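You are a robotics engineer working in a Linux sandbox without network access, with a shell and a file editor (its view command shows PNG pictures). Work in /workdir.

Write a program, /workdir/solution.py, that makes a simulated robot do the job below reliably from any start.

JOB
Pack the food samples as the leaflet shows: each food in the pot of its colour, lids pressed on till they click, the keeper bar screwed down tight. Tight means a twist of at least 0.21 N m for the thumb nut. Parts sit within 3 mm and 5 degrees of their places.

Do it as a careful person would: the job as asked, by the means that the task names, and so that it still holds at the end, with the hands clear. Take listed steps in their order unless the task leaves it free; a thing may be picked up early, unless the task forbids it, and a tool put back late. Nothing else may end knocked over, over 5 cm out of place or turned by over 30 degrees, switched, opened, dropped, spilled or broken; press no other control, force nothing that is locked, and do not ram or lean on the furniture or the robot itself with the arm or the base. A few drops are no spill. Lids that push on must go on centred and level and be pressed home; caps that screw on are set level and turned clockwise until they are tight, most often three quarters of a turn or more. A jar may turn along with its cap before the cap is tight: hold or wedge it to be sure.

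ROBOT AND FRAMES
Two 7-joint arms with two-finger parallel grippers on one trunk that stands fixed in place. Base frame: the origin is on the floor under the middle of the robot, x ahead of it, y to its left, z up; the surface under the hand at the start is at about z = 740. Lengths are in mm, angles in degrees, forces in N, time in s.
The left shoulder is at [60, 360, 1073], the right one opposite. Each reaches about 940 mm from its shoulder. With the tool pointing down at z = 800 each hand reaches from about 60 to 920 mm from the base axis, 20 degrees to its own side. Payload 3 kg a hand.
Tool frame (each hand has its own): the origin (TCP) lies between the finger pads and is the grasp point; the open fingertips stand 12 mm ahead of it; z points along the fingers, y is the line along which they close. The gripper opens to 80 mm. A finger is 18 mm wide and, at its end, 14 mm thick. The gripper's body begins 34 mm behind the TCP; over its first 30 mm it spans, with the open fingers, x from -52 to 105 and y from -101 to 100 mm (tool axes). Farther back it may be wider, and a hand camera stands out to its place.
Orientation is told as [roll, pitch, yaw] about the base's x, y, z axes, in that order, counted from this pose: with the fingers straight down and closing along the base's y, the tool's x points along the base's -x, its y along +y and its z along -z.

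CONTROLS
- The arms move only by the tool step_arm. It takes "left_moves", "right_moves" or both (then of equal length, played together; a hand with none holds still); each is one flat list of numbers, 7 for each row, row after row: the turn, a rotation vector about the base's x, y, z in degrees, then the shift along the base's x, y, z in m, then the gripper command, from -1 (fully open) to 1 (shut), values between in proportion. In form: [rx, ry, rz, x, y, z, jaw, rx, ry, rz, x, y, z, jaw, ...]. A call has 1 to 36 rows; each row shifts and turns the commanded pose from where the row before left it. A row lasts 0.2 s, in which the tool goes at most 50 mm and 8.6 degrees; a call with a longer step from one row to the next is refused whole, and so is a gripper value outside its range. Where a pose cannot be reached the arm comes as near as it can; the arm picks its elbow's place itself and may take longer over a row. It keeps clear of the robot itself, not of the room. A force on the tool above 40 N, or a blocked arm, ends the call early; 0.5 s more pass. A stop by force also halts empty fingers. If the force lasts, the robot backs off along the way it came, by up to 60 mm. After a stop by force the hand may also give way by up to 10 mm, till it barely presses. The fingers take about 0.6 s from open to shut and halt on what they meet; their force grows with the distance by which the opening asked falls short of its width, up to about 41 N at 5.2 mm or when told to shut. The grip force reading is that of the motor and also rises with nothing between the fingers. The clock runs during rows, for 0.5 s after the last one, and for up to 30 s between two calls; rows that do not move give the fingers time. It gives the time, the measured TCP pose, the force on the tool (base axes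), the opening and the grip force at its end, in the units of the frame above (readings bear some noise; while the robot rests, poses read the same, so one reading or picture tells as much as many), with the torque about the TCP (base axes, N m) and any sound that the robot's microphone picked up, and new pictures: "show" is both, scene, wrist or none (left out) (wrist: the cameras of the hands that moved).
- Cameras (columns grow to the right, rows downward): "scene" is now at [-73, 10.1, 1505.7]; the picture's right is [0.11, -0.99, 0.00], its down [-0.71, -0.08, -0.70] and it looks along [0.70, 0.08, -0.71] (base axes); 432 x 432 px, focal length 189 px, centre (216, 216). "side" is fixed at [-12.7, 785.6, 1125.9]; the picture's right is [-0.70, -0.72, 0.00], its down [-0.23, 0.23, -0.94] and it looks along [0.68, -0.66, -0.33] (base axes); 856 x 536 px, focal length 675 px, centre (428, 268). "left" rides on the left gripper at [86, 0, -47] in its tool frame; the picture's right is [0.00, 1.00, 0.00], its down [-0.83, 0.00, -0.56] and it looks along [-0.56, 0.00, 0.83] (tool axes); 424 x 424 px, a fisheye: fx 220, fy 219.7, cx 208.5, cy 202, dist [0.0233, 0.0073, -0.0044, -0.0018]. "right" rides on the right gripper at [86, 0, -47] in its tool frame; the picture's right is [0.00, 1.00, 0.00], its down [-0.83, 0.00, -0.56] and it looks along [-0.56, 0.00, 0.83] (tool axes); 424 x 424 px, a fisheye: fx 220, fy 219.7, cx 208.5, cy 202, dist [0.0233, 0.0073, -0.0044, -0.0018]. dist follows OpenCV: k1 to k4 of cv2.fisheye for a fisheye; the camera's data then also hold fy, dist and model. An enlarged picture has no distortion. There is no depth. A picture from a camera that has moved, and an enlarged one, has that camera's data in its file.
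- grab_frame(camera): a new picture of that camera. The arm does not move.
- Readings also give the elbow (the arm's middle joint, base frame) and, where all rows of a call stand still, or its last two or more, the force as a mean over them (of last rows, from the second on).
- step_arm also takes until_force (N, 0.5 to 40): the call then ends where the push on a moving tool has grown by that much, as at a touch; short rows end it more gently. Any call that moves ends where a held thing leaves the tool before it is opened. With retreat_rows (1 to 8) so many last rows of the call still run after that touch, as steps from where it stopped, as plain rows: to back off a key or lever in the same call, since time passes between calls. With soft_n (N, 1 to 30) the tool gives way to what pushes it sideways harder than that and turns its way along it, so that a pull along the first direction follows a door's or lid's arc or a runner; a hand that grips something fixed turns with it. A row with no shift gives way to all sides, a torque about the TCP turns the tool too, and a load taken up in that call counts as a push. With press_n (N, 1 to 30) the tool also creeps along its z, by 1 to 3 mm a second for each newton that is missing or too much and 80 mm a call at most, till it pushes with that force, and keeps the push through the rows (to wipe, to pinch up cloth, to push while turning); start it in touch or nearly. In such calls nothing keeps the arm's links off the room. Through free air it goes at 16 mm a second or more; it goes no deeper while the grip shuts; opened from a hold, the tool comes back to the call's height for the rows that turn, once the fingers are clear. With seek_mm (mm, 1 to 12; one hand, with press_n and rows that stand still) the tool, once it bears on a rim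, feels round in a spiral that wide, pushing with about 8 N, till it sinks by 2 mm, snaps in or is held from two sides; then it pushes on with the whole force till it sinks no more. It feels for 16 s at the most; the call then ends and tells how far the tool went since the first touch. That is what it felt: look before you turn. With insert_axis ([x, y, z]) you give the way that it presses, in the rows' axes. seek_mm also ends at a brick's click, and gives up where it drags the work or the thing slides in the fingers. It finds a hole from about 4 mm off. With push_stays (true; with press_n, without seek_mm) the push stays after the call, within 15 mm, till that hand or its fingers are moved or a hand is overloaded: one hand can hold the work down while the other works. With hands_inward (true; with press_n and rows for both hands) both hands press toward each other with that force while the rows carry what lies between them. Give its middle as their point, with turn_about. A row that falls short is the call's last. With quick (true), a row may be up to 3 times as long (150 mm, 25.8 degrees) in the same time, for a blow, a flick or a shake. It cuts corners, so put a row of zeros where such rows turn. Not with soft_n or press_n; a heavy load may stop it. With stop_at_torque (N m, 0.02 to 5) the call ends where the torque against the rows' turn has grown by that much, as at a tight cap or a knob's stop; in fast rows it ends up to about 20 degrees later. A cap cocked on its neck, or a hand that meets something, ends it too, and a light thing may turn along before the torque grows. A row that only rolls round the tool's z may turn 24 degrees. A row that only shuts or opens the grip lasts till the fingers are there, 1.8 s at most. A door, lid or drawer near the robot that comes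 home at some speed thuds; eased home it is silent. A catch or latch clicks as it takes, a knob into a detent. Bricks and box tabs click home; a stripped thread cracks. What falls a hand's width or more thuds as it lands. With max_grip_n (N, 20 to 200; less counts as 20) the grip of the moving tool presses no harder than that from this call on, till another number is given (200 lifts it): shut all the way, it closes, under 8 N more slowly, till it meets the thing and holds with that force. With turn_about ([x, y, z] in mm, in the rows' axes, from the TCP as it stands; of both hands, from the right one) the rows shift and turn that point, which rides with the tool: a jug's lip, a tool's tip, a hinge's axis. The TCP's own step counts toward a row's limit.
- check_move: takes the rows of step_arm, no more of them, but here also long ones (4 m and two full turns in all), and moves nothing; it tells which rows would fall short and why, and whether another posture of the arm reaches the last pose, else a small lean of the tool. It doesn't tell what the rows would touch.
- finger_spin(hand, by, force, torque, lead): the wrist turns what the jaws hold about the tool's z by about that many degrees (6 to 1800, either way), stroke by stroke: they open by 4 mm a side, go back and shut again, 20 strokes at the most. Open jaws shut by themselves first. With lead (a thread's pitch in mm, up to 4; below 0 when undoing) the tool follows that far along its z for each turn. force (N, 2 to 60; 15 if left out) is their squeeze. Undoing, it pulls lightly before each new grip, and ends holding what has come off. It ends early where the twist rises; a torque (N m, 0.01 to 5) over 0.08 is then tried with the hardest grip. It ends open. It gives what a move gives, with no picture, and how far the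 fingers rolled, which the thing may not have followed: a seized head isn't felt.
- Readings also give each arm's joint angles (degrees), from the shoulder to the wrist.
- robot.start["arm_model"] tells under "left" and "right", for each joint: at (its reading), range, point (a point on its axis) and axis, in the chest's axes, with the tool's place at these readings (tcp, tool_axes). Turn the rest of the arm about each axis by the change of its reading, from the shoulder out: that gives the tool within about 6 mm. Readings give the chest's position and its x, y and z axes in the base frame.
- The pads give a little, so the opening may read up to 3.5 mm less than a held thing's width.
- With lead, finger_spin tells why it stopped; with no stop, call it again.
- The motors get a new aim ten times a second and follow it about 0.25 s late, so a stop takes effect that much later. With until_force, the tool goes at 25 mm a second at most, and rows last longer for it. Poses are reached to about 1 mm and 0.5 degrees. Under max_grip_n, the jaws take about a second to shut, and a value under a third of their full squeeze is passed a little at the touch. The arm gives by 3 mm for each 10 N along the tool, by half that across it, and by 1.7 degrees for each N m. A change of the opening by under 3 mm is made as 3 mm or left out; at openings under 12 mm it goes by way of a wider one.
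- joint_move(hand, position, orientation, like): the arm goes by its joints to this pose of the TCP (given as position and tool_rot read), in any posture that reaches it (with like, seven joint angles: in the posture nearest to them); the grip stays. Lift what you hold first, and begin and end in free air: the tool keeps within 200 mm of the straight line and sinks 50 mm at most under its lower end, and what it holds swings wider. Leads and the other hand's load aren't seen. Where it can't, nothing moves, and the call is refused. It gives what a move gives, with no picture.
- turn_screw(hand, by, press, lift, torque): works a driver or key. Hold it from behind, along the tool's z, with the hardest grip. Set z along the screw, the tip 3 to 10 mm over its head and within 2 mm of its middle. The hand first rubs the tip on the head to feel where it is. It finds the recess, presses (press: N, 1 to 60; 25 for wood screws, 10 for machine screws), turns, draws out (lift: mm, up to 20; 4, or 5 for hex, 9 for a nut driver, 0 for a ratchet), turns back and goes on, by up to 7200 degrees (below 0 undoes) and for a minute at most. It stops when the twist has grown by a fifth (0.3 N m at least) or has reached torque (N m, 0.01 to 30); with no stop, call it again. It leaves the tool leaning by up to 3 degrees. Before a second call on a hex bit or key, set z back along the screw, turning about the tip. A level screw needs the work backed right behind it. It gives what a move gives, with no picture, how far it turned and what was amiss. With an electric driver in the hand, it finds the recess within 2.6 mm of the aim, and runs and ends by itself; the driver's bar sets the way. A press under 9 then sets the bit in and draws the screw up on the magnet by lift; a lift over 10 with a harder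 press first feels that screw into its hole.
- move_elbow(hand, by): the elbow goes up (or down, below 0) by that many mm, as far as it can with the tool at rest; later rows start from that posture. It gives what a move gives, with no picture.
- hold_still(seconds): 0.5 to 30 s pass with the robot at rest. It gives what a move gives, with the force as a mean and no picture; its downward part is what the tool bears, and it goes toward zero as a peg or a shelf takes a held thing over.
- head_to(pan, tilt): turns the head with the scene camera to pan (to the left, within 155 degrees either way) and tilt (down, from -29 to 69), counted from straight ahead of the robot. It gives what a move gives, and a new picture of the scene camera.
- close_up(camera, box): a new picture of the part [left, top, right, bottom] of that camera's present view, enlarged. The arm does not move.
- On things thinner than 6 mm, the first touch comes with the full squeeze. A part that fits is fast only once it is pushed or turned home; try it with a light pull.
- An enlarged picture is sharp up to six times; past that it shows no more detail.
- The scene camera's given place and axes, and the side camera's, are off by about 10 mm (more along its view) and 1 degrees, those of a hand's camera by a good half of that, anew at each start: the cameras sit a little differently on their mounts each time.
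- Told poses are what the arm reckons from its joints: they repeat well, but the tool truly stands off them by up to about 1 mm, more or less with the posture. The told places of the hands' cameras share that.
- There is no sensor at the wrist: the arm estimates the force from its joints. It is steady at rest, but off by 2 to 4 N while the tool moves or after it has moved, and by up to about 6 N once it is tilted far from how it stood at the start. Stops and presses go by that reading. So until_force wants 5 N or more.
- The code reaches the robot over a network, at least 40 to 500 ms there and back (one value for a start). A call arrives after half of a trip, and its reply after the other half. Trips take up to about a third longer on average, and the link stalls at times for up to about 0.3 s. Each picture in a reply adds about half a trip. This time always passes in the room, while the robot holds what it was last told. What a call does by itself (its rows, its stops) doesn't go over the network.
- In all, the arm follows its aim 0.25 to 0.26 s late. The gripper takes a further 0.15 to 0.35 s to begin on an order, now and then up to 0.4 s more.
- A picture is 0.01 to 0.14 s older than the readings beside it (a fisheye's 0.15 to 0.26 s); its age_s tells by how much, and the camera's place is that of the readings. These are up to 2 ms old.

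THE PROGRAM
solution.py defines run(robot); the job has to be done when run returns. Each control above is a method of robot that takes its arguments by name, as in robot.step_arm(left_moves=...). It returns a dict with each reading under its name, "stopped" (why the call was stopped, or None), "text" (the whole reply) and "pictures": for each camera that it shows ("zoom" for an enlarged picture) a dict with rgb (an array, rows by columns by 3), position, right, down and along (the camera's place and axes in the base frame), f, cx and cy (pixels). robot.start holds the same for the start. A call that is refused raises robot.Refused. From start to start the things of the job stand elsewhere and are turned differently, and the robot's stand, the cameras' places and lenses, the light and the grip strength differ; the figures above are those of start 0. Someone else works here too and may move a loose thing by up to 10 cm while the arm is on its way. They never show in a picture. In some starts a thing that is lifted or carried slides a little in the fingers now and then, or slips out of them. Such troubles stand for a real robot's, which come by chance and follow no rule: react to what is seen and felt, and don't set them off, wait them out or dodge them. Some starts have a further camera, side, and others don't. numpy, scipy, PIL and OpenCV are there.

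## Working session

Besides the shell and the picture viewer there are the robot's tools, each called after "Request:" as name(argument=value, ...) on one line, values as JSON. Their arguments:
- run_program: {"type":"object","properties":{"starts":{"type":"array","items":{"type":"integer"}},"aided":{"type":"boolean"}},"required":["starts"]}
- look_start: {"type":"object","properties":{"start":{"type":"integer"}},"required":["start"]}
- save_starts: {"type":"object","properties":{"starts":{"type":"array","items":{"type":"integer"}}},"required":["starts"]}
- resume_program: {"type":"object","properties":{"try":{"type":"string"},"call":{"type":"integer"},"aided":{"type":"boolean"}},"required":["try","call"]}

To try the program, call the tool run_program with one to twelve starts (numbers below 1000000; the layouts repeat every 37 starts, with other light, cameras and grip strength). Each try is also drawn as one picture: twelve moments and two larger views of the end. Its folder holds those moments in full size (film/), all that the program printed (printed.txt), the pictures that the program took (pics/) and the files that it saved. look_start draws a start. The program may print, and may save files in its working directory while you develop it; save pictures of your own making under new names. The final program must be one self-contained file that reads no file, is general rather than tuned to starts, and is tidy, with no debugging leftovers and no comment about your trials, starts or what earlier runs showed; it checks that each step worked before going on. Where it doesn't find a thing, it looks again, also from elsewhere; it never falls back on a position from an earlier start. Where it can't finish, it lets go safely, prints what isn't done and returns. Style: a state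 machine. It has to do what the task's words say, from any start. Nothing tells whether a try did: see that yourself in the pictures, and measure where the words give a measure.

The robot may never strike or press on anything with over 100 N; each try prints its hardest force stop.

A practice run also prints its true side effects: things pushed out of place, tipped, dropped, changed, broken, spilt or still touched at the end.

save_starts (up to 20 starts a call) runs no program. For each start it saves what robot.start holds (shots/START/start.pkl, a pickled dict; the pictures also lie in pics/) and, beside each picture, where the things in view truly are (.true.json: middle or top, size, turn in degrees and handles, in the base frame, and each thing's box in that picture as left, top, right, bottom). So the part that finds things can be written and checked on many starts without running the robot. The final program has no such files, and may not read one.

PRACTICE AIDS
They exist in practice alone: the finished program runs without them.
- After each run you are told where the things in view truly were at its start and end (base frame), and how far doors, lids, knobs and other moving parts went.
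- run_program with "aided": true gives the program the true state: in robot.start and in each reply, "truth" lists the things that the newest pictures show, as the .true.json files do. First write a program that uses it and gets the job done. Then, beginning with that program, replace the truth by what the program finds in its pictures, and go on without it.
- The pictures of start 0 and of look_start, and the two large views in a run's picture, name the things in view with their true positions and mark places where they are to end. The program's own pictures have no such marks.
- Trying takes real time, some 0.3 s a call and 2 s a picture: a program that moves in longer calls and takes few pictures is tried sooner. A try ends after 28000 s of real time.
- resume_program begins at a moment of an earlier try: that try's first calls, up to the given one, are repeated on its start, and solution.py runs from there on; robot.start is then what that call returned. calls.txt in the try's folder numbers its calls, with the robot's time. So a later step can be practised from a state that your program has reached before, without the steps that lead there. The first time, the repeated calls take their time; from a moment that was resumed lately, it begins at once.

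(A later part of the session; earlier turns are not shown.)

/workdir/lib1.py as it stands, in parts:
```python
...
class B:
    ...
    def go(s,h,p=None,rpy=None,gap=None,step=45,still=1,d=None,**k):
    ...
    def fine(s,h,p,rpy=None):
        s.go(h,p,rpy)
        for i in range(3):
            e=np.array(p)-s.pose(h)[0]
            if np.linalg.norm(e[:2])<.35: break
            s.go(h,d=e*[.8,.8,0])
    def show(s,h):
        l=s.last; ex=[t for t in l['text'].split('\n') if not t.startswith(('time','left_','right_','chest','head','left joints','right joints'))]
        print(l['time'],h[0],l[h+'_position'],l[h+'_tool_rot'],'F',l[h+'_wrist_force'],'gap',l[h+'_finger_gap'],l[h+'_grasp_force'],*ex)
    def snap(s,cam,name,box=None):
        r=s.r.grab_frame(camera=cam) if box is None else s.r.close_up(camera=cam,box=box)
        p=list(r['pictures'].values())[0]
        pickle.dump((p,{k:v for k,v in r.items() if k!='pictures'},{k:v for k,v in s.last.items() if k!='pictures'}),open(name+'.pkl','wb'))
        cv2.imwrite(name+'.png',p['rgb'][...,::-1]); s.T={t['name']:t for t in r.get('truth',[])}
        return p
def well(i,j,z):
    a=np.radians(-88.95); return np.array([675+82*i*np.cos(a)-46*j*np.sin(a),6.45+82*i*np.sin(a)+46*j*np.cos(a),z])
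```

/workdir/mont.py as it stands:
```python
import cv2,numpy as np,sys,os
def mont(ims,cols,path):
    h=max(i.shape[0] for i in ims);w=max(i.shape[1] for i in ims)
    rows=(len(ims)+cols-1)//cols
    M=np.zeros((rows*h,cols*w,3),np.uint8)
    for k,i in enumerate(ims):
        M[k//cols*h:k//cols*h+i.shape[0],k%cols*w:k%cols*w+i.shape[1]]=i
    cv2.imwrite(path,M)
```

```bash
cd /workdir; cut -c1-260 runs/006_start0/printed.txt; tail -1 runs/006_start0/calls.txt; python3 -c "
from mont import *
d='runs/006_start0/'
ims=[cv2.imread(d+n+'.png') for n in ['brown_h','brown_p','carr_h','carr_a','chic_p','chic_a','chay_a']]+[cv2.imread(d+'chay_s.png')[50:474,250:674]]
mont(ims,4,'v.png')
"
```

```text
2.5 l [765.7, 449.6, 900.1] [0.0, -0.1, 0.0] F [0.0, 0.5, -1.5] gap 70.0 0.1
3.6 l [765.7, 449.5, 829.9] [0.0, -0.1, 0.0] F [-2.1, 0.3, -0.3] gap 70.0 0.1
orange [766. 449. 762.]
4.7 l [766.1, 449.3, 814.9] [0.0, -0.1, 0.0] F [-0.6, 0.2, 1.3] gap 70.0 0.0
6.1 l [765.0, 449.2, 782.1] [0.0, -0.1, 0.0] F [-0.6, 0.5, -0.7] gap 70.0 0.1
8.1 l [765.7, 449.5, 782.2] [0.0, -0.1, 0.0] F [-1.1, 1.2, -0.7] gap 48.7 24.7
9.6 l [765.2, 448.5, 892.0] [0.0, -0.1, 0.0] F [-1.4, 0.9, 0.2] gap 48.7 24.4
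12.9 l [722.2, -74.4, 892.4] [-0.1, -0.1, 0.0] F [-0.5, 1.5, -2.3] gap 48.7 24.6
14.1 l [722.4, -74.7, 812.1] [-0.1, -0.1, 0.0] F [-1.1, 0.5, -2.3] gap 48.7 24.7
17.0 l [722.8, -74.7, 789.0] [-0.3, -0.1, -0.1] F [-0.5, 1.1, -1.0] gap 48.7 24.6 stopped in row 11 (left hand): the force on the tool changed by as much as was asked; the commanded pose now lies on the row's line, as far along as the tool got
18.3 l [722.9, -73.8, 789.2] [-0.3, -0.1, -0.1] F [0.4, 0.3, -1.4] gap 57.7 0.2
19.7 l [722.3, -74.5, 889.7] [-0.3, -0.2, -0.1] F [-0.7, 1.5, -0.7] gap 57.7 0.0
{'name': 'orange sample pot', 'centre': [723.0, -74.0, 769.0], 'size': [50.0, 50.0, 45.0], 'yaw': -123.0, 'tilt': 0, 'foot_top_z': [747.0, 792.0]}
22.4 l [652.1, 252.1, 900.6] [0.3, 0.0, 0.3] F [-1.4, -0.1, 1.1] gap 69.7 0.0
23.7 l [652.2, 252.1, 830.0] [0.4, 0.0, 0.2] F [-1.4, 1.0, -0.2] gap 69.7 0.0
brown [652. 252. 762.]
24.8 l [652.0, 252.0, 815.1] [0.4, 0.0, 0.2] F [-1.5, 2.0, -1.4] gap 69.7 0.0
26.1 l [651.6, 251.9, 782.3] [0.4, 0.0, 0.3] F [-0.4, 1.1, -0.6] gap 69.7 0.0
28.1 l [651.6, 251.8, 782.4] [0.4, 0.0, 0.3] F [-0.4, 1.0, -0.5] gap 49.3 24.6
29.6 l [651.8, 251.9, 892.2] [0.3, 0.0, 0.3] F [-0.5, -0.4, -0.2] gap 49.3 24.4
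31.6 l [720.3, 7.0, 892.4] [0.3, 0.0, 0.2] F [-0.9, 1.0, 0.3] gap 49.3 24.0
32.8 l [720.7, 7.4, 812.2] [0.3, 0.0, 0.2] F [-0.8, 0.8, -0.9] gap 49.3 24.7
35.7 l [720.9, 7.5, 789.3] [0.3, 0.0, 0.3] F [-0.2, 0.7, 0.5] gap 49.3 24.4 stopped in row 11 (left hand): the force on the tool changed by as much as was asked; the commanded pose now lies on the row's line, as far along as the tool got
37.0 l [720.9, 7.5, 789.2] [0.3, 0.0, 0.3] F [-0.2, 0.7, 0.3] gap 58.5 0.0
38.3 l [720.7, 7.1, 889.1] [0.3, 0.0, 0.3] F [-0.9, -0.4, -0.9] gap 58.5 0.0
{'name': 'brown sample pot', 'centre': [722.0, 8.0, 769.0], 'size': [50.0, 50.0, 45.0], 'yaw': -66.0, 'tilt': 0, 'foot_top_z': [747.0, 792.0]}
41.7 l [562.1, 433.5, 900.0] [0.0, 0.0, 0.0] F [-0.8, 0.8, -0.9] gap 70.3 0.0
42.9 l [562.7, 433.4, 830.3] [0.0, 0.0, 0.0] F [-0.7, -0.4, -0.1] gap 70.3 0.1
green [563. 433. 762.]
44.0 l [563.0, 433.3, 814.9] [0.0, 0.0, 0.0] F [-1.6, -0.4, -0.8] gap 70.3 0.1
45.4 l [562.5, 433.2, 782.1] [0.0, 0.0, 0.0] F [-0.5, 1.9, -0.5] gap 70.3 0.1
47.5 l [562.5, 433.2, 782.1] [0.0, 0.0, -0.3] F [0.0, 1.8, -1.2] gap 49.0 24.4
49.0 l [562.3, 433.2, 892.4] [0.0, 0.0, -0.3] F [-0.6, 0.8, -1.0] gap 49.0 24.5
52.0 l [628.7, 6.0, 892.2] [-0.1, 0.0, -0.3] F [0.0, 0.1, 0.2] gap 49.0 25.1
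53.1 l [628.5, 5.9, 812.1] [0.0, 0.0, -0.3] F [-1.9, 1.5, -0.1] gap 49.0 24.8
54.1 l [628.7, 6.0, 812.3] [0.0, 0.0, -0.3] F [-1.9, 0.8, -1.0] gap 49.0 25.0
55.1 l [629.5, 5.0, 812.0] [0.0, 0.0, -0.3] F [-1.4, 0.8, 0.0] gap 49.0 24.0
56.0 l [628.3, 6.1, 812.4] [0.0, 0.0, -0.3] F [-1.9, -0.5, -1.1] gap 49.0 24.4
59.0 l [629.6, 5.1, 789.2] [0.0, 0.0, -0.3] F [-1.2, 0.9, 1.5] gap 49.0 24.7 stopped in row 11 (left hand): the force on the tool changed by as much as was asked; the commanded pose now lies on the row's line, as far along as the tool got
60.5 l [628.5, 6.2, 788.9] [0.0, 0.1, -0.3] F [-1.4, 1.6, -0.8] gap 58.0 0.0
61.8 l [628.4, 6.4, 889.1] [-0.1, 0.0, -0.3] F [-1.0, 0.4, -0.3] gap 58.0 0.1
{'name': 'green sample pot', 'centre': [629.0, 6.0, 769.0], 'size': [50.0, 50.0, 45.0], 'yaw': -76.0, 'tilt': 0, 'foot_top_z': [747.0, 792.0]}
64.3 l [599.0, 351.6, 949.9] [-0.1, 0.0, -0.3] F [-1.0, 0.8, -0.4] gap 80.1 0.0
66.4 r [529.0, -201.9, 900.1] [0.1, 0.1, -4.8] F [-1.2, -1.7, -0.6] gap 50.1 0.0
67.6 r [529.1, -202.9, 809.7] [0.1, 0.2, -4.8] F [-0.3, 0.8, -0.4] gap 50.1 0.2
carrot round [ 529. -203.  755.]
68.7 r [529.3, -203.0, 800.5] [0.1, 0.1, -4.8] F [-2.0, 0.8, 0.2] gap 50.1 0.0
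70.1 r [528.7, -202.8, 766.3] [0.1, 0.1, -4.8] F [-0.8, 2.1, 1.0] gap 50.1 0.1
72.5 r [528.7, -202.8, 766.4] [0.1, 0.1, -4.8] F [-0.8, 2.0, 1.0] gap 26.0 18.1
74.0 r [529.3, -202.6, 876.0] [0.1, 0.2, -4.9] F [-3.0, 1.7, 0.5] gap 26.0 18.5
75.9 r [722.2, -74.5, 876.2] [0.1, 0.0, 0.8] F [-1.2, 0.5, 0.1] gap 26.0 18.6
77.1 r [722.2, -74.1, 824.9] [0.1, -0.1, 0.8] F [-1.2, 0.8, 0.1] gap 26.0 18.8
78.1 r [722.3, -74.3, 825.0] [0.1, 0.0, 0.8] F [-1.0, 1.0, 0.0] gap 26.0 18.6
79.1 r [723.2, -75.2, 824.9] [0.1, 0.0, 0.8] F [-0.6, 0.8, -0.1] gap 26.0 18.9
80.1 r [722.1, -74.0, 825.1] [0.1, 0.0, 0.8] F [-1.6, 0.2, -0.3] gap 26.0 18.9
82.6 r [722.2, -74.3, 804.4] [0.1, 0.0, 0.8] F [-3.5, 1.8, 1.7] gap 26.0 18.3 stopped in row 9 (right hand): the force on the tool changed by as much as was asked; the commanded pose now lies on the row's line, as far along as the tool got
83.9 r [722.3, -74.7, 806.3] [0.1, 0.0, 0.8] F [-3.0, 1.4, 0.6] gap 26.0 19.1
85.2 r [722.3, -74.7, 806.3] [0.1, 0.0, 0.8] F [-3.1, 1.3, 0.7] gap 34.2 0.1
86.8 r [792.6, -74.8, 876.3] [0.1, 0.0, 0.8] F [-2.5, 1.7, -0.3] gap 34.2 0.1
{'name': 'carrot round', 'centre': [722.0, -74.0, 762.0], 'size': [27.0, 27.0, 22.0], 'yaw': -89.0, 'tilt': 0, 'foot_top_z': [751.0, 773.0]}
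89.2 r [591.5, -281.7, 899.9] [-0.2, -0.1, 23.3] F [-0.5, 0.1, -1.1] gap 50.1 0.1
90.4 r [591.6, -280.8, 810.0] [-0.2, 0.0, 23.3] F [-2.6, 1.4, 0.2] gap 50.1 0.1
chicken bite [ 592. -281.  755.]
91.5 r [591.9, -280.7, 800.8] [-0.2, 0.0, 23.3] F [-1.9, 1.5, 0.1] gap 50.1 0.0
92.9 r [591.7, -281.1, 766.1] [-0.2, 0.0, 23.2] F [-1.6, 0.5, 1.1] gap 50.1 0.0
95.0 r [591.7, -281.1, 766.2] [-0.2, -0.1, 23.2] F [-1.5, 0.4, 1.0] gap 27.7 17.8
96.5 r [592.2, -280.6, 876.4] [-0.2, 0.0, 23.2] F [-1.4, 1.7, 1.2] gap 27.7 17.9
98.9 r [720.9, 7.1, 876.1] [-0.3, 0.1, 1.1] F [-1.6, 0.5, 0.1] gap 27.7 18.3
100.1 r [720.7, 7.0, 824.9] [-0.3, 0.0, 1.2] F [-1.4, 2.0, 1.3] gap 27.7 18.4
101.1 r [720.7, 7.0, 825.2] [-0.3, 0.0, 1.2] F [-1.1, 2.0, 1.4] gap 27.7 18.4
102.1 r [721.3, 7.0, 825.1] [-0.3, 0.1, 1.2] F [-2.6, 0.3, 0.6] gap 27.7 18.1
103.1 r [721.3, 7.1, 825.4] [-0.3, 0.0, 1.2] F [-2.4, 0.7, 0.6] gap 27.7 17.9
105.8 r [721.8, 7.6, 804.5] [-0.1, 0.0, 1.2] F [-0.5, 0.3, 0.4] gap 27.7 18.1 stopped in row 10 (right hand): the force on the tool changed by as much as was asked; the commanded pose now lies on the row's line, as far along as the tool got
107.0 r [720.5, 7.7, 806.4] [-0.2, 0.0, 1.2] F [-1.1, 0.2, -1.5] gap 27.7 18.0
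108.4 r [720.5, 7.7, 806.4] [-0.2, 0.0, 1.2] F [-1.1, 0.4, -1.3] gap 35.8 0.1
109.7 r [778.8, 7.4, 864.5] [-0.1, -0.1, 1.2] F [-2.4, 1.4, -0.3] gap 35.8 0.1 right hand out of reach, approached as far as the arm can: row 3 (row 3: the arm is stretched; short by 17.0 mm and 0.0 degrees)
{'name': 'chicken bite', 'centre': [721.0, 8.0, 762.0], 'size': [31.0, 25.0, 23.0], 'yaw': -89.0, 'tilt': 0, 'foot_top_z': [751.0, 774.0]}
113.5 r [585.2, -208.0, 888.1] [0.0, 0.1, 16.0] F [-1.0, 1.0, 0.6] gap 49.8 0.1
115.4 r [584.5, -209.8, 797.9] [0.0, 0.0, 16.0] F [0.0, 1.7, -0.2] gap 49.8 0.0
chayote cube [ 598. -209.  755.]
116.5 r [585.0, -208.9, 788.0] [0.0, 0.0, 16.0] F [-0.3, 0.6, -0.2] gap 49.8 0.0
117.9 r [584.8, -209.2, 756.3] [0.0, 0.0, 16.0] F [-0.6, 0.8, 0.2] gap 49.8 0.0 stops so far: 1, the hardest at 40 N stopped in row 4 (right hand): the force on the tool passed its limit at 40 N (the readings are from after the stop); the commanded pose is now
119.5 r [585.1, -209.0, 757.3] [0.0, 0.0, 16.0] F [-0.6, 1.9, 2.4] gap 16.0 40.8 stops so far: 1, the hardest at 40 N
121.0 r [584.5, -209.5, 866.5] [0.0, 0.0, 16.0] F [-1.6, 1.8, -0.5] gap 15.4 40.5 stops so far: 1, the hardest at 40 N
122.9 r [628.6, 6.1, 875.5] [0.0, 0.0, 1.1] F [-2.4, 0.9, -0.8] gap 15.4 41.4 stops so far: 1, the hardest at 40 N
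124.1 r [629.0, 5.8, 825.1] [0.0, -0.1, 1.1] F [-1.5, 1.6, 0.9] gap 15.4 41.1 stops so far: 1, the hardest at 40 N
126.7 r [629.1, 5.7, 804.9] [0.0, -0.1, 1.1] F [-2.2, 1.6, 1.1] gap 15.4 41.0 stops so far: 1, the hardest at 40 N stopped in row 9 (right hand): the force on the tool changed by as much as was asked; the commanded pose now lies on the row's line, as far along
128.0 r [629.1, 5.7, 807.1] [0.0, 0.0, 1.1] F [-0.8, 2.0, -1.2] gap 15.4 40.8 stops so far: 1, the hardest at 40 N
129.3 r [629.1, 5.7, 807.1] [0.0, 0.0, 1.1] F [-0.7, 2.1, -0.9] gap 24.4 0.1 stops so far: 1, the hardest at 40 N
130.7 r [698.4, 5.8, 876.4] [0.0, 0.0, 1.1] F [-3.4, 0.8, 0.4] gap 24.4 0.1 stops so far: 1, the hardest at 40 N
{'name': 'chayote cube', 'centre': [632.0, 11.0, 762.0], 'size': [24.0, 23.0, 22.0], 'yaw': -88.0, 'tilt': 90, 'foot_top_z': [751.0, 774.0]}
133.4 r [599.7, -299.7, 949.6] [0.0, 0.2, 1.1] F [-1.8, 1.9, 0.5] gap 79.8 0.0 stops so far: 1, the hardest at 40 N
119 133.4 s step_arm
```

View /workdir/v.png

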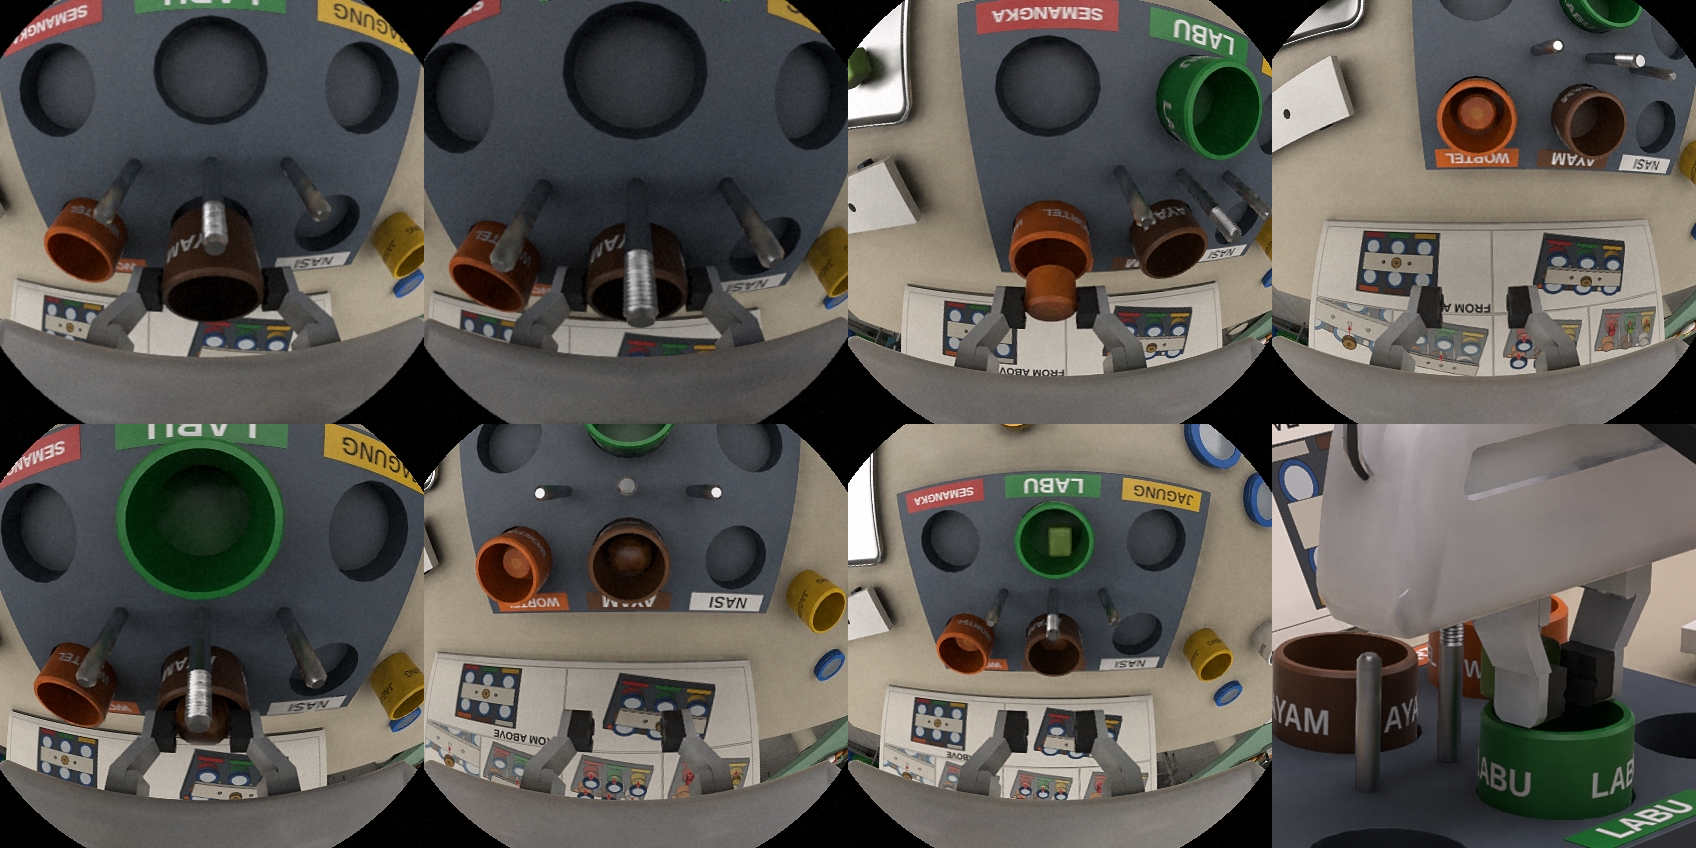

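```bash
cd /workdir; cat lib1.py > solution.py; cat >> solution.py <<'E'
def run(robot):
    b=B(robot); h='left'
    for c,(i,j) in (((533.6,348.8),(0,1)),((467,489),(0,-1))):
        b.go(h,[c[0],c[1],900],[0,0,0],gap=72); b.go(h,[c[0],c[1],790]); b.fine(h,[c[0],c[1],775]); b.go(h,[c[0],c[1],755],step=15); b.go(h,gap=0,max_grip_n=200); b.snap(h,f'lid{j}_g')
        b.go(h,d=[0,0,130]); b.go(h,well(i,j,885)); b.fine(h,well(i,j,815)); b.snap(h,f'lid{j}_h'); 
        b.go(h,d=[0,0,-25],step=2,until_force=6,still=0)
        for k in range(7): b.go(h,d=[0,0,-1.5],step=.75,still=2)
        b.snap(h,f'lid{j}_p'); b.go(h,d=[0,0,8],step=4); b.go(h,gap=65); b.go(h,d=[0,0,70]); b.snap(h,f'lid{j}_a'); print(b.T['pot lid'])
    b.go(h,[600,350,950],gap=80)
    h='right'
    b.go(h,[714.4,-291.8,900],[0,0,101],gap=72); b.fine(h,[714.4,-291.8,785]); b.go(h,[714.4,-291.8,765],step=10); b.go(h,gap=0,max_grip_n=200); b.snap(h,'bar_g')
    b.go(h,d=[0,0,110]); b.go(h,well(0,0,875),[0,0,91.05]); b.fine(h,well(0,0,842)); b.snap(h,'bar_h')
    b.go(h,d=[0,0,-45],step=3,until_force=8,still=0); b.snap(h,'bar_p'); b.go(h,gap=62); b.go(h,d=[0,0,70]); b.snap(h,'bar_a'); print(b.T['keeper bar'])
    b.go(h,[530.8,-22.7,880],[0,0,0],gap=45);  b.fine(h,[530.8,-22.7,780]); b.go(h,[530.8,-22.7,756],step=10); b.go(h,gap=0); b.snap(h,'nut_g')
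    b.go(h,d=[0,0,120]); b.go(h,well(0,0,875)); b.fine(h,well(0,0,846)); b.snap(h,'nut_h')
    b.go(h,d=[0,0,-15],step=1.5,until_force=6,still=0); b.snap('side','nut_s',[430,200,540,280])
E
```

```text
(no output)
```

Request:
resume_program(try="runs/006_start0", call=119, aided=true)

```text
start 0: the program ran to its end; ended at 244 s after 88 calls; force stops 1, the hardest at 40 N; side effects: keep food4 broken; keep nut is still touched; picture: runs/007_start0/film.png
truly, at the start (base frame, mm): sample carrier middle [675.0, 7.0, 782.0], turned -89.0 degrees; white sample pot middle [735.0, 320.0, 762.0], turned -91.0 degrees; rice ball middle [517.0, -347.0, 756.0], turned -81.0 degrees; brown sample pot middle [652.0, 252.0, 762.0], turned -66.0 degrees; chicken bite middle [592.0, -281.0, 755.0], turned -67.0 degrees; orange sample pot middle [766.0, 449.0, 762.0], turned -122.0 degrees; carrot round middle [529.0, -203.0, 755.0], turned -95.0 degrees; yellow sample pot middle [750.0, 193.0, 762.0], turned 139.0 degrees; small corn round middle [523.0, -275.0, 754.0], turned -88.0 degrees; green sample pot middle [563.0, 433.0, 762.0], turned -75.0 degrees; chayote cube middle [598.0, -209.0, 755.0], turned -74.0 degrees; red sample pot middle [672.0, 392.0, 762.0], turned -73.0 degrees; watermelon cube middle [587.0, -353.0, 755.0], turned -60.0 degrees; keeper bar middle [714.0, -291.0, 757.0], turned -79.0 degrees; pot lid middle [467.0, 489.0, 747.0], turned 43.0 degrees; pot lid middle [533.0, 349.0, 747.0], turned -71.0 degrees
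truly, at the end (base frame, mm): sample carrier middle [675.0, 7.0, 782.0], turned -89.0 degrees; white sample pot middle [735.0, 320.0, 762.0], turned -91.0 degrees; rice ball middle [517.0, -347.0, 756.0], turned -81.0 degrees; brown sample pot middle [722.0, 7.0, 769.0], turned -66.0 degrees; chicken bite middle [721.0, 8.0, 762.0], turned -89.0 degrees; orange sample pot middle [723.0, -74.0, 769.0], turned -123.0 degrees; carrot round middle [722.0, -74.0, 762.0], turned -89.0 degrees; yellow sample pot middle [750.0, 193.0, 762.0], turned 139.0 degrees; small corn round middle [523.0, -275.0, 754.0], turned -88.0 degrees; green sample pot middle [629.0, 6.0, 769.0], turned -75.0 degrees; chayote cube middle [632.0, 10.0, 762.0], turned -88.0 degrees; red sample pot middle [672.0, 392.0, 762.0], turned -73.0 degrees; watermelon cube middle [587.0, -353.0, 755.0], turned -60.0 degrees; keeper bar middle [675.0, 7.0, 801.0], turned -89.0 degrees; pot lid middle [629.0, 6.0, 790.0], turned 43.0 degrees; pot lid middle [722.0, 7.0, 790.0], turned -71.0 degrees
765.7] [-0.2, 0.0, 101.0] F [-0.7, 1.0, 0.0] gap 71.7 0.0 stops so far: 1, the hardest at 40 N
216.1 r [714.2, -291.5, 765.6] [-0.1, 0.0, 101.0] F [-1.5, 2.2, 1.7] gap 53.8 40.9 stops so far: 1, the hardest at 40 N
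217.6 r [713.5, -291.9, 875.5] [0.0, 0.0, 101.0] F [-1.6, 0.7, -0.9] gap 53.8 41.3 stops so far: 1, the hardest at 40 N
219.8 r [673.6, 7.4, 874.9] [-0.1, 0.2, 91.4] F [-1.5, 2.3, -1.5] gap 53.8 41.1 stops so far: 1, the hardest at 40 N
220.8 r [674.9, 6.8, 842.4] [-0.1, 0.2, 91.4] F [-2.6, -2.3, -2.0] gap 53.8 40.8 stops so far: 1, the hardest at 40 N
221.8 r [675.1, 6.6, 842.3] [-0.1, 0.2, 90.9] F [-1.7, -0.9, -2.7] gap 53.8 41.0 stops so far: 1, the hardest at 40 N
225.2 r [675.3, 6.8, 809.8] [-0.2, 0.1, 90.9] F [-1.6, 1.9, 0.5] gap 53.8 40.8 stops so far: 1, the hardest at 40 N stopped in row 13 (right hand): the force on the tool changed by as much as was asked; the commanded pose now lies on the row's line, as far along as the tool got
226.7 r [675.3, 6.8, 809.7] [-0.1, 0.1, 90.9] F [-1.6, 1.9, 0.3] gap 61.9 0.0 stops so far: 1, the hardest at 40 N
227.9 r [674.4, 6.7, 879.8] [-0.2, 0.1, 90.9] F [-1.7, 2.4, 1.0] gap 61.9 0.0 stops so far: 1, the hardest at 40 N
{'name': 'keeper bar', 'centre': [675.0, 7.0, 801.0], 'size': [220.0, 54.0, 10.0], 'yaw': -89.0, 'tilt': 0, 'foot_top_z': [796.0, 806.0]}
231.2 r [531.2, -23.7, 879.7] [0.2, -0.2, 0.1] F [-0.9, 2.7, 1.2] gap 44.8 0.0 stops so far: 1, the hardest at 40 N
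232.6 r [531.0, -23.7, 780.0] [0.1, -0.2, 0.2] F [-0.5, 0.9, 1.2] gap 44.8 0.0 stops so far: 1, the hardest at 40 N
233.5 r [530.8, -22.8, 779.8] [0.1, -0.2, 0.2] F [-1.3, 0.9, 0.2] gap 44.8 0.0 stops so far: 1, the hardest at 40 N
234.9 r [531.3, -23.8, 755.8] [0.1, -0.2, 0.2] F [-3.1, 0.1, -0.1] gap 44.8 0.0 stops so far: 1, the hardest at 40 N
236.3 r [531.3, -23.8, 755.6] [0.1, -0.2, 0.2] F [-3.3, -0.3, -0.1] gap 28.8 40.4 stops so far: 1, the hardest at 40 N
237.8 r [530.8, -23.4, 875.5] [0.1, -0.2, 0.2] F [-2.5, 1.8, -2.5] gap 28.8 41.1 stops so far: 1, the hardest at 40 N
239.3 r [675.3, 5.1, 874.5] [0.1, -0.2, 0.2] F [-0.9, -0.5, 0.4] gap 28.8 40.5 stops so far: 1, the hardest at 40 N
240.3 r [675.1, 5.4, 845.4] [0.1, -0.1, 0.2] F [-1.4, 2.0, -1.9] gap 28.8 41.5 stops so far: 1, the hardest at 40 N
241.3 r [675.2, 6.5, 846.3] [0.1, -0.2, 0.2] F [-1.3, 0.8, -1.1] gap 28.8 41.3 stops so far: 1, the hardest at 40 N
244.0 r [675.8, 6.9, 830.8] [0.1, -0.2, 0.2] F [-2.1, 2.4, 0.0] gap 28.8 41.1 stops so far: 1, the hardest at 40 N
```

```bash
cd /workdir; D=$(ls -d runs/007*); sed 's/stops so far: 1, the hardest at 40 N//; s/the commanded pose now lies.*got//' $D/printed.txt | cut -c1-220; tail -1 $D/calls.txt; python3 -c "
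from mont import *
d='$D/'
ims=[cv2.imread(d+n+'.png') for n in ['lid1_h','lid-1_h','lid-1_a','bar_h','bar_p','bar_a','nut_h']]+[cv2.imread(d+'nut_s.png')[50:474,200:624]]
mont(ims,4,'v.png')
"
```

```text
134.5 l [533.5, 348.8, 900.1] [0.0, 0.1, -0.2] F [-1.1, -0.8, -0.6] gap 72.2 0.2 
135.9 l [533.8, 349.0, 790.2] [0.0, 0.1, -0.3] F [-1.8, -0.2, -0.6] gap 72.2 0.0 
136.9 l [533.6, 349.2, 775.3] [0.0, 0.1, -0.2] F [0.7, 0.7, 1.3] gap 72.2 0.1 
137.9 l [533.6, 349.1, 775.5] [0.0, 0.1, -0.2] F [0.8, 0.7, 1.3] gap 72.2 0.0 
139.0 l [533.4, 348.9, 754.9] [0.0, 0.1, -0.3] F [-0.5, 0.7, -0.1] gap 72.2 0.1 
140.9 l [533.2, 349.0, 754.8] [0.0, 0.1, 0.0] F [-1.5, 1.0, 0.6] gap 56.3 41.2 
142.4 l [533.8, 348.5, 885.1] [0.0, 0.1, 0.0] F [-0.4, 0.2, -1.8] gap 56.3 40.7 
145.1 l [720.2, 7.4, 884.8] [-0.1, 0.2, 0.0] F [0.7, 0.8, -1.0] gap 56.3 41.2 
146.3 l [720.2, 7.8, 815.1] [0.0, 0.2, 0.0] F [-1.1, 1.0, -0.1] gap 56.3 40.2 
147.3 l [721.2, 7.9, 815.2] [-0.1, 0.2, 0.0] F [-0.8, 0.5, -0.6] gap 56.3 40.8 
148.3 l [721.6, 6.9, 815.1] [0.0, 0.2, 0.0] F [-1.4, 0.5, -0.5] gap 56.3 41.3 
149.2 l [720.4, 6.7, 815.2] [0.0, 0.2, 0.0] F [-0.3, 0.4, -0.9] gap 56.3 40.7 
152.2 l [720.9, 6.6, 799.3] [0.0, 0.2, 0.0] F [-0.4, 0.9, -0.5] gap 56.3 40.7  stopped in row 11 (left hand): the force on the tool changed by as much as was asked; 
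153.6 l [721.0, 7.0, 799.2] [-0.1, 0.1, 0.0] F [-0.5, 1.0, 3.1] gap 56.3 41.1 
154.9 l [721.4, 6.7, 799.1] [-0.1, 0.1, 0.0] F [-1.0, 1.3, 4.7] gap 56.3 40.9 
156.3 l [721.4, 6.7, 799.3] [-0.2, 0.0, 0.0] F [-1.0, 0.8, 7.3] gap 56.3 40.5 
157.7 l [721.5, 6.9, 799.3] [-0.2, -0.1, 0.0] F [-1.0, 1.0, 8.7] gap 56.3 40.7 
159.1 l [721.8, 6.7, 799.2] [-0.2, -0.1, 0.0] F [-1.9, 1.4, 11.9] gap 56.3 40.7 
160.4 l [722.2, 6.5, 799.1] [-0.2, -0.1, 0.0] F [-3.0, 1.8, 13.6] gap 56.3 40.9 
161.8 l [721.9, 6.6, 798.2] [-0.1, -0.1, 0.0] F [-4.5, 1.4, 15.3] gap 56.3 40.5 heard: snap 
163.1 l [721.1, 7.1, 798.2] [-0.1, -0.1, 0.0] F [-0.2, -1.0, 2.8] gap 56.3 41.0 
164.3 l [720.5, 7.3, 795.9] [-0.1, 0.0, 0.0] F [-2.1, 1.6, 0.7] gap 65.5 0.1 
165.5 l [720.8, 7.3, 866.3] [-0.1, -0.1, 0.0] F [-2.7, -0.5, -0.1] gap 65.5 0.1 
{'name': 'pot lid', 'centre': [721.0, 7.0, 790.0], 'size': [57.0, 57.0, 13.0], 'yaw': -71.0, 'tilt': 0, 'foot_top_z': [783.0, 796.0]}
169.0 l [467.1, 489.9, 900.4] [-0.1, -0.1, 0.1] F [-1.7, 0.6, -0.9] gap 72.5 0.0 
170.3 l [466.9, 489.6, 789.7] [-0.1, 0.0, 0.0] F [-1.7, 0.9, -0.9] gap 72.5 0.0 
171.3 l [466.7, 489.5, 775.0] [-0.1, -0.1, 0.0] F [-1.7, -0.1, -0.6] gap 72.5 0.1 
172.3 l [466.7, 489.4, 774.9] [-0.1, -0.1, 0.0] F [-1.7, -0.2, -0.7] gap 72.5 0.1 
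173.2 l [467.0, 488.5, 774.8] [-0.1, -0.1, 0.0] F [-1.1, 1.1, -0.3] gap 72.5 0.1 
174.2 l [467.1, 489.7, 774.8] [-0.1, -0.1, 0.0] F [-0.7, 0.5, -0.1] gap 72.5 0.1 
175.4 l [467.2, 489.4, 754.6] [-0.1, -0.1, 0.0] F [-0.7, 0.3, -0.7] gap 72.5 0.1 
177.3 l [467.3, 489.4, 754.5] [-0.1, -0.1, 0.0] F [-0.7, 0.3, -0.8] gap 56.3 41.1 
178.8 l [466.7, 489.5, 884.9] [-0.1, -0.1, 0.0] F [0.1, 0.1, -0.8] gap 56.3 41.0 
181.9 l [628.8, 5.7, 884.6] [-0.2, -0.1, 0.0] F [-1.2, 1.2, -0.3] gap 56.3 41.6 
183.1 l [629.4, 6.1, 814.5] [0.1, -0.3, 0.0] F [-0.4, -0.4, -0.3] gap 56.3 41.2 
184.1 l [628.2, 6.0, 814.6] [0.1, -0.3, 0.0] F [0.1, -0.2, -0.7] gap 56.3 40.5 
185.1 l [629.7, 5.0, 814.7] [0.1, -0.2, 0.0] F [-0.2, 0.9, -1.0] gap 56.3 41.1 
186.1 l [628.5, 6.2, 814.3] [0.1, -0.2, 0.0] F [-1.3, -0.1, 0.4] gap 56.3 41.3 
189.0 l [629.8, 5.4, 799.3] [0.0, -0.2, 0.0] F [-0.8, 0.5, -0.3] gap 56.3 41.0  stopped in row 11 (left hand): the force on the tool changed by as much as was asked; 
190.4 l [628.8, 5.8, 799.0] [0.0, -0.3, 0.0] F [-1.8, -0.6, 3.6] gap 56.3 41.0 
191.8 l [629.3, 5.6, 799.0] [0.0, -0.3, 0.0] F [-2.0, -0.5, 5.4] gap 56.3 40.6 
193.1 l [629.7, 5.5, 798.9] [-0.1, -0.3, 0.0] F [-3.3, -0.1, 9.6] gap 56.3 41.1 
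194.5 l [629.8, 5.5, 798.9] [-0.1, -0.4, 0.0] F [-2.4, 0.0, 11.0] gap 56.3 41.1 
195.9 l [630.2, 5.0, 798.6] [-0.1, -0.5, 0.0] F [-2.8, -0.1, 14.2] gap 56.3 41.3 
197.3 l [630.0, 5.0, 797.7] [-0.1, -0.5, 0.0] F [-3.4, 1.4, 15.8] gap 56.3 41.0 heard: snap 
198.7 l [630.1, 4.7, 797.7] [-0.1, -0.5, 0.0] F [-4.9, 2.3, 19.4] gap 56.3 41.2 
200.0 l [629.4, 5.3, 797.9] [-0.1, -0.5, 0.0] F [0.3, -0.7, 3.4] gap 56.3 41.3 
201.3 l [628.7, 5.6, 795.4] [-0.1, -0.4, 0.0] F [-1.0, 0.4, -1.1] gap 65.5 0.2 
202.5 l [628.8, 5.7, 865.9] [-0.1, -0.5, 0.0] F [-0.6, -0.4, 0.5] gap 65.5 0.0 
{'name': 'pot lid', 'centre': [721.0, 7.0, 790.0], 'size': [57.0, 57.0, 13.0], 'yaw': -71.0, 'tilt': 0, 'foot_top_z': [783.0, 796.0]}
205.2 l [598.8, 350.3, 948.9] [-0.1, -0.5, 0.0] F [-0.3, 0.8, -0.3] gap 80.1 0.0 
208.5 r [713.8, -291.1, 900.0] [-0.2, 0.0, 101.1] F [-1.1, 0.8, 0.0] gap 71.7 0.1 
209.9 r [713.3, -291.4, 785.1] [-0.2, 0.0, 101.0] F [-0.8, 0.9, 0.7] gap 71.7 0.1 
210.9 r [714.4, -291.4, 785.4] [-0.2, 0.0, 101.0] F [-0.5, 1.5, 0.7] gap 71.7 0.0 
211.9 r [714.7, -292.4, 785.5] [-0.2, 0.0, 101.0] F [-0.2, 1.2, 0.5] gap 71.7 0.0 
212.8 r [714.5, -291.3, 785.3] [-0.2, 0.0, 101.0] F [-0.5, 0.9, -1.2] gap 71.7 0.0 
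214.2 r [714.4, -291.4, 765.7] [-0.2, 0.0, 101.0] F [-0.7, 1.0, 0.0] gap 71.7 0.0 
216.1 r [714.2, -291.5, 765.6] [-0.1, 0.0, 101.0] F [-1.5, 2.2, 1.7] gap 53.8 40.9 
217.6 r [713.5, -291.9, 875.5] [0.0, 0.0, 101.0] F [-1.6, 0.7, -0.9] gap 53.8 41.3 
219.8 r [673.6, 7.4, 874.9] [-0.1, 0.2, 91.4] F [-1.5, 2.3, -1.5] gap 53.8 41.1 
220.8 r [674.9, 6.8, 842.4] [-0.1, 0.2, 91.4] F [-2.6, -2.3, -2.0] gap 53.8 40.8 
221.8 r [675.1, 6.6, 842.3] [-0.1, 0.2, 90.9] F [-1.7, -0.9, -2.7] gap 53.8 41.0 
225.2 r [675.3, 6.8, 809.8] [-0.2, 0.1, 90.9] F [-1.6, 1.9, 0.5] gap 53.8 40.8  stopped in row 13 (right hand): the force on the tool changed by as much as was asked; 
226.7 r [675.3, 6.8, 809.7] [-0.1, 0.1, 90.9] F [-1.6, 1.9, 0.3] gap 61.9 0.0 
227.9 r [674.4, 6.7, 879.8] [-0.2, 0.1, 90.9] F [-1.7, 2.4, 1.0] gap 61.9 0.0 
{'name': 'keeper bar', 'centre': [675.0, 7.0, 801.0], 'size': [220.0, 54.0, 10.0], 'yaw': -89.0, 'tilt': 0, 'foot_top_z': [796.0, 806.0]}
231.2 r [531.2, -23.7, 879.7] [0.2, -0.2, 0.1] F [-0.9, 2.7, 1.2] gap 44.8 0.0 
232.6 r [531.0, -23.7, 780.0] [0.1, -0.2, 0.2] F [-0.5, 0.9, 1.2] gap 44.8 0.0 
233.5 r [530.8, -22.8, 779.8] [0.1, -0.2, 0.2] F [-1.3, 0.9, 0.2] gap 44.8 0.0 
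234.9 r [531.3, -23.8, 755.8] [0.1, -0.2, 0.2] F [-3.1, 0.1, -0.1] gap 44.8 0.0 
236.3 r [531.3, -23.8, 755.6] [0.1, -0.2, 0.2] F [-3.3, -0.3, -0.1] gap 28.8 40.4 
237.8 r [530.8, -23.4, 875.5] [0.1, -0.2, 0.2] F [-2.5, 1.8, -2.5] gap 28.8 41.1 
239.3 r [675.3, 5.1, 874.5] [0.1, -0.2, 0.2] F [-0.9, -0.5, 0.4] gap 28.8 40.5 
240.3 r [675.1, 5.4, 845.4] [0.1, -0.1, 0.2] F [-1.4, 2.0, -1.9] gap 28.8 41.5 
241.3 r [675.2, 6.5, 846.3] [0.1, -0.2, 0.2] F [-1.3, 0.8, -1.1] gap 28.8 41.3 
244.0 r [675.8, 6.9, 830.8] [0.1, -0.2, 0.2] F [-2.1, 2.4, 0.0] gap 28.8 41.1 
207 244.1 s close_up
```

View /workdir/v.png

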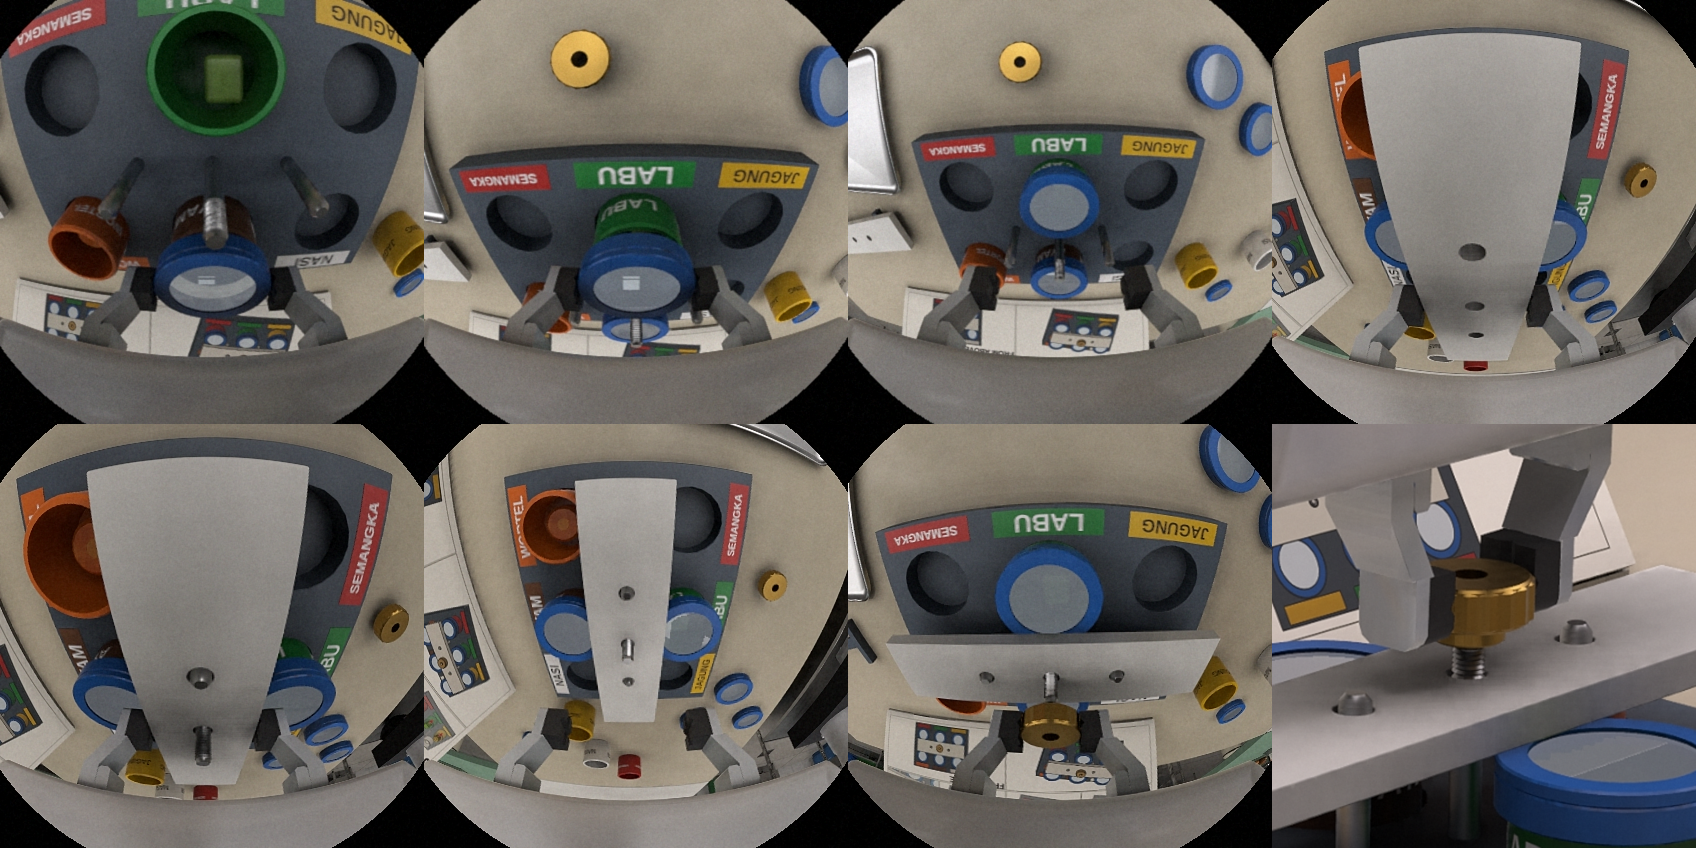

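```bash
cd /workdir; cat lib1.py > solution.py; cat >> solution.py <<'E'
def run(robot):
    b=B(robot); h='right'
    b.go(h,d=[0,0,-15],step=1.5,until_force=6,still=0); b.snap('side','s0',[430,200,540,280])
    for k in range(3):
        b.last=robot.finger_spin(hand=h,by=1800,force=20,torque=0.3,lead=1.25); b.show(h); print(b.last['right_torque']); b.snap('side',f's{k+1}',[430,200,540,280]); print(b.T['sample carrier'])
    print(b.last['text'])
E
```

```text
(no output)
```

Request:
resume_program(try="runs/007_start0", call=207, aided=true)

```text
start 0: the program ran to its end; ended at 407 s after 8 calls; force stops 0; side effects: keep food4 broken; keep nut is still touched; picture: runs/008_start0/film.png
truly, at the start (base frame, mm): sample carrier middle [675.0, 7.0, 782.0], turned -89.0 degrees; white sample pot middle [735.0, 320.0, 762.0], turned -91.0 degrees; rice ball middle [517.0, -347.0, 756.0], turned -81.0 degrees; brown sample pot middle [652.0, 252.0, 762.0], turned -66.0 degrees; chicken bite middle [592.0, -281.0, 755.0], turned -67.0 degrees; orange sample pot middle [766.0, 449.0, 762.0], turned -122.0 degrees; carrot round middle [529.0, -203.0, 755.0], turned -95.0 degrees; yellow sample pot middle [750.0, 193.0, 762.0], turned 139.0 degrees; small corn round middle [523.0, -275.0, 754.0], turned -88.0 degrees; green sample pot middle [563.0, 433.0, 762.0], turned -75.0 degrees; chayote cube middle [598.0, -209.0, 755.0], turned -74.0 degrees; red sample pot middle [672.0, 392.0, 762.0], turned -73.0 degrees; watermelon cube middle [587.0, -353.0, 755.0], turned -60.0 degrees; keeper bar middle [714.0, -291.0, 757.0], turned -79.0 degrees; pot lid middle [467.0, 489.0, 747.0], turned 43.0 degrees; pot lid middle [533.0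, 349.0, 747.0], turned -71.0 degrees
truly, at the end (base frame, mm): sample carrier middle [675.0, 7.0, 782.0], turned -89.0 degrees; white sample pot middle [735.0, 320.0, 762.0], turned -91.0 degrees; rice ball middle [517.0, -347.0, 756.0], turned -81.0 degrees; brown sample pot middle [721.0, 7.0, 769.0], turned -67.0 degrees; orange sample pot middle [722.0, -74.0, 769.0], turned -123.0 degrees; yellow sample pot middle [750.0, 193.0, 762.0], turned 139.0 degrees; small corn round middle [523.0, -275.0, 754.0], turned -88.0 degrees; green sample pot middle [628.0, 7.0, 769.0], turned -76.0 degrees; chayote cube middle [631.0, 11.0, 762.0], turned -88.0 degrees; red sample pot middle [672.0, 392.0, 762.0], turned -73.0 degrees; watermelon cube middle [587.0, -353.0, 755.0], turned -60.0 degrees; keeper bar middle [675.0, 7.0, 801.0], turned -90.0 degrees; pot lid middle [628.0, 7.0, 789.0], turned 42.0 degrees; pot lid middle [721.0, 7.0, 790.0], turned -72.0 degrees; pot lid middle [524.0, 141.0, 747.0], turned 93.0 degrees; pot lid middle [864.0, 319.0, 747.0], turned 169.0 degrees
245.3 r [676.0, 6.7, 828.8] [0.1, -0.2, 0.2] F [-2.6, -0.1, 1.1] gap 28.6 41.0 stops so far: 1, the hardest at 40 N stopped in row 3 (right hand): the force on the tool changed by as much as was asked; the commanded pose now lies on the row's line, as far along as the tool got
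309.4 r [674.3, 6.4, 825.6] [0.1, -0.6, -90.8] F [-2.1, 2.4, 1.5] gap 44.8 0.0 stops so far: 1, the hardest at 40 N fingers rolled: 990.0 strokes: 7
[-0.17, -0.48, -0.04]
{'name': 'sample carrier', 'centre': [674.0, 7.0, 782.0], 'size': [250.0, 188.0, 84.0], 'yaw': -89.0, 'tilt': 0, 'foot_top_z': [740.0, 824.0]}
372.5 r [674.9, 6.1, 822.2] [-0.7, -0.3, -91.5] F [-0.5, 1.2, -0.3] gap 44.8 0.1 stops so far: 1, the hardest at 40 N fingers rolled: 900.0 strokes: 6
[0.01, -0.18, -0.13]
{'name': 'sample carrier', 'centre': [675.0, 7.0, 782.0], 'size': [250.0, 188.0, 84.0], 'yaw': -89.0, 'tilt': 0, 'foot_top_z': [740.0, 824.0]}
407.3 r [674.8, 6.3, 822.0] [0.6, 0.3, -14.5] F [-3.4, 1.6, 1.4] gap 29.1 20.2 heard: pop, pop stops so far: 1, the hardest at 40 N fingers rolled: 311.0 strokes: 4 stopped: it has come off its thread and is still held
[-0.19, -0.33, -0.02]
{'name': 'sample carrier', 'centre': [675.0, 7.0, 782.0], 'size': [250.0, 188.0, 84.0], 'yaw': -89.0, 'tilt': 0, 'foot_top_z': [740.0, 824.0]}
time: 407.3
left_position: [599.0, 350.7, 949.0]
left_tool_rot: [0.0, -0.5, 0.0]
left_wrist_force: [-0.9, 1.2, -0.2]
left_torque: [-0.25, -0.22, 0.08]
left_finger_gap: 80.1
left_grasp_force: 0.1
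left_joint angles: [2.1, 7.7, -1.1, 128.5, 0.3, 43.3, 0.8]
left_elbow: [184.0, 356.9, 1375.2]
right_position: [674.8, 6.3, 822.0]
right_tool_rot: [0.6, 0.3, -14.5]
right_wrist_force: [-3.4, 1.6, 1.4]
right_torque: [-0.19, -0.33, -0.02]
right_finger_gap: 29.1
right_grasp_force: 20.2
right_joint angles: [30.4, 47.2, 0.3, 85.2, 0.5, 47.3, 44.8]
right_elbow: [308.0, -213.8, 1227.0]
chest position: [0.1, 0.1, 1073.0]
chest axes: [[1.0, 0.0, 0.0], [0.0, 1.0, 0.0], [0.0, 0.0, 1.0]]
head pan, tilt: [6.3, 45.4]
heard: pop, pop
stops so far: 1, the hardest at 40 N
fingers rolled: 311.0
strokes: 4
stopped: it has come off its thread and is still held
```

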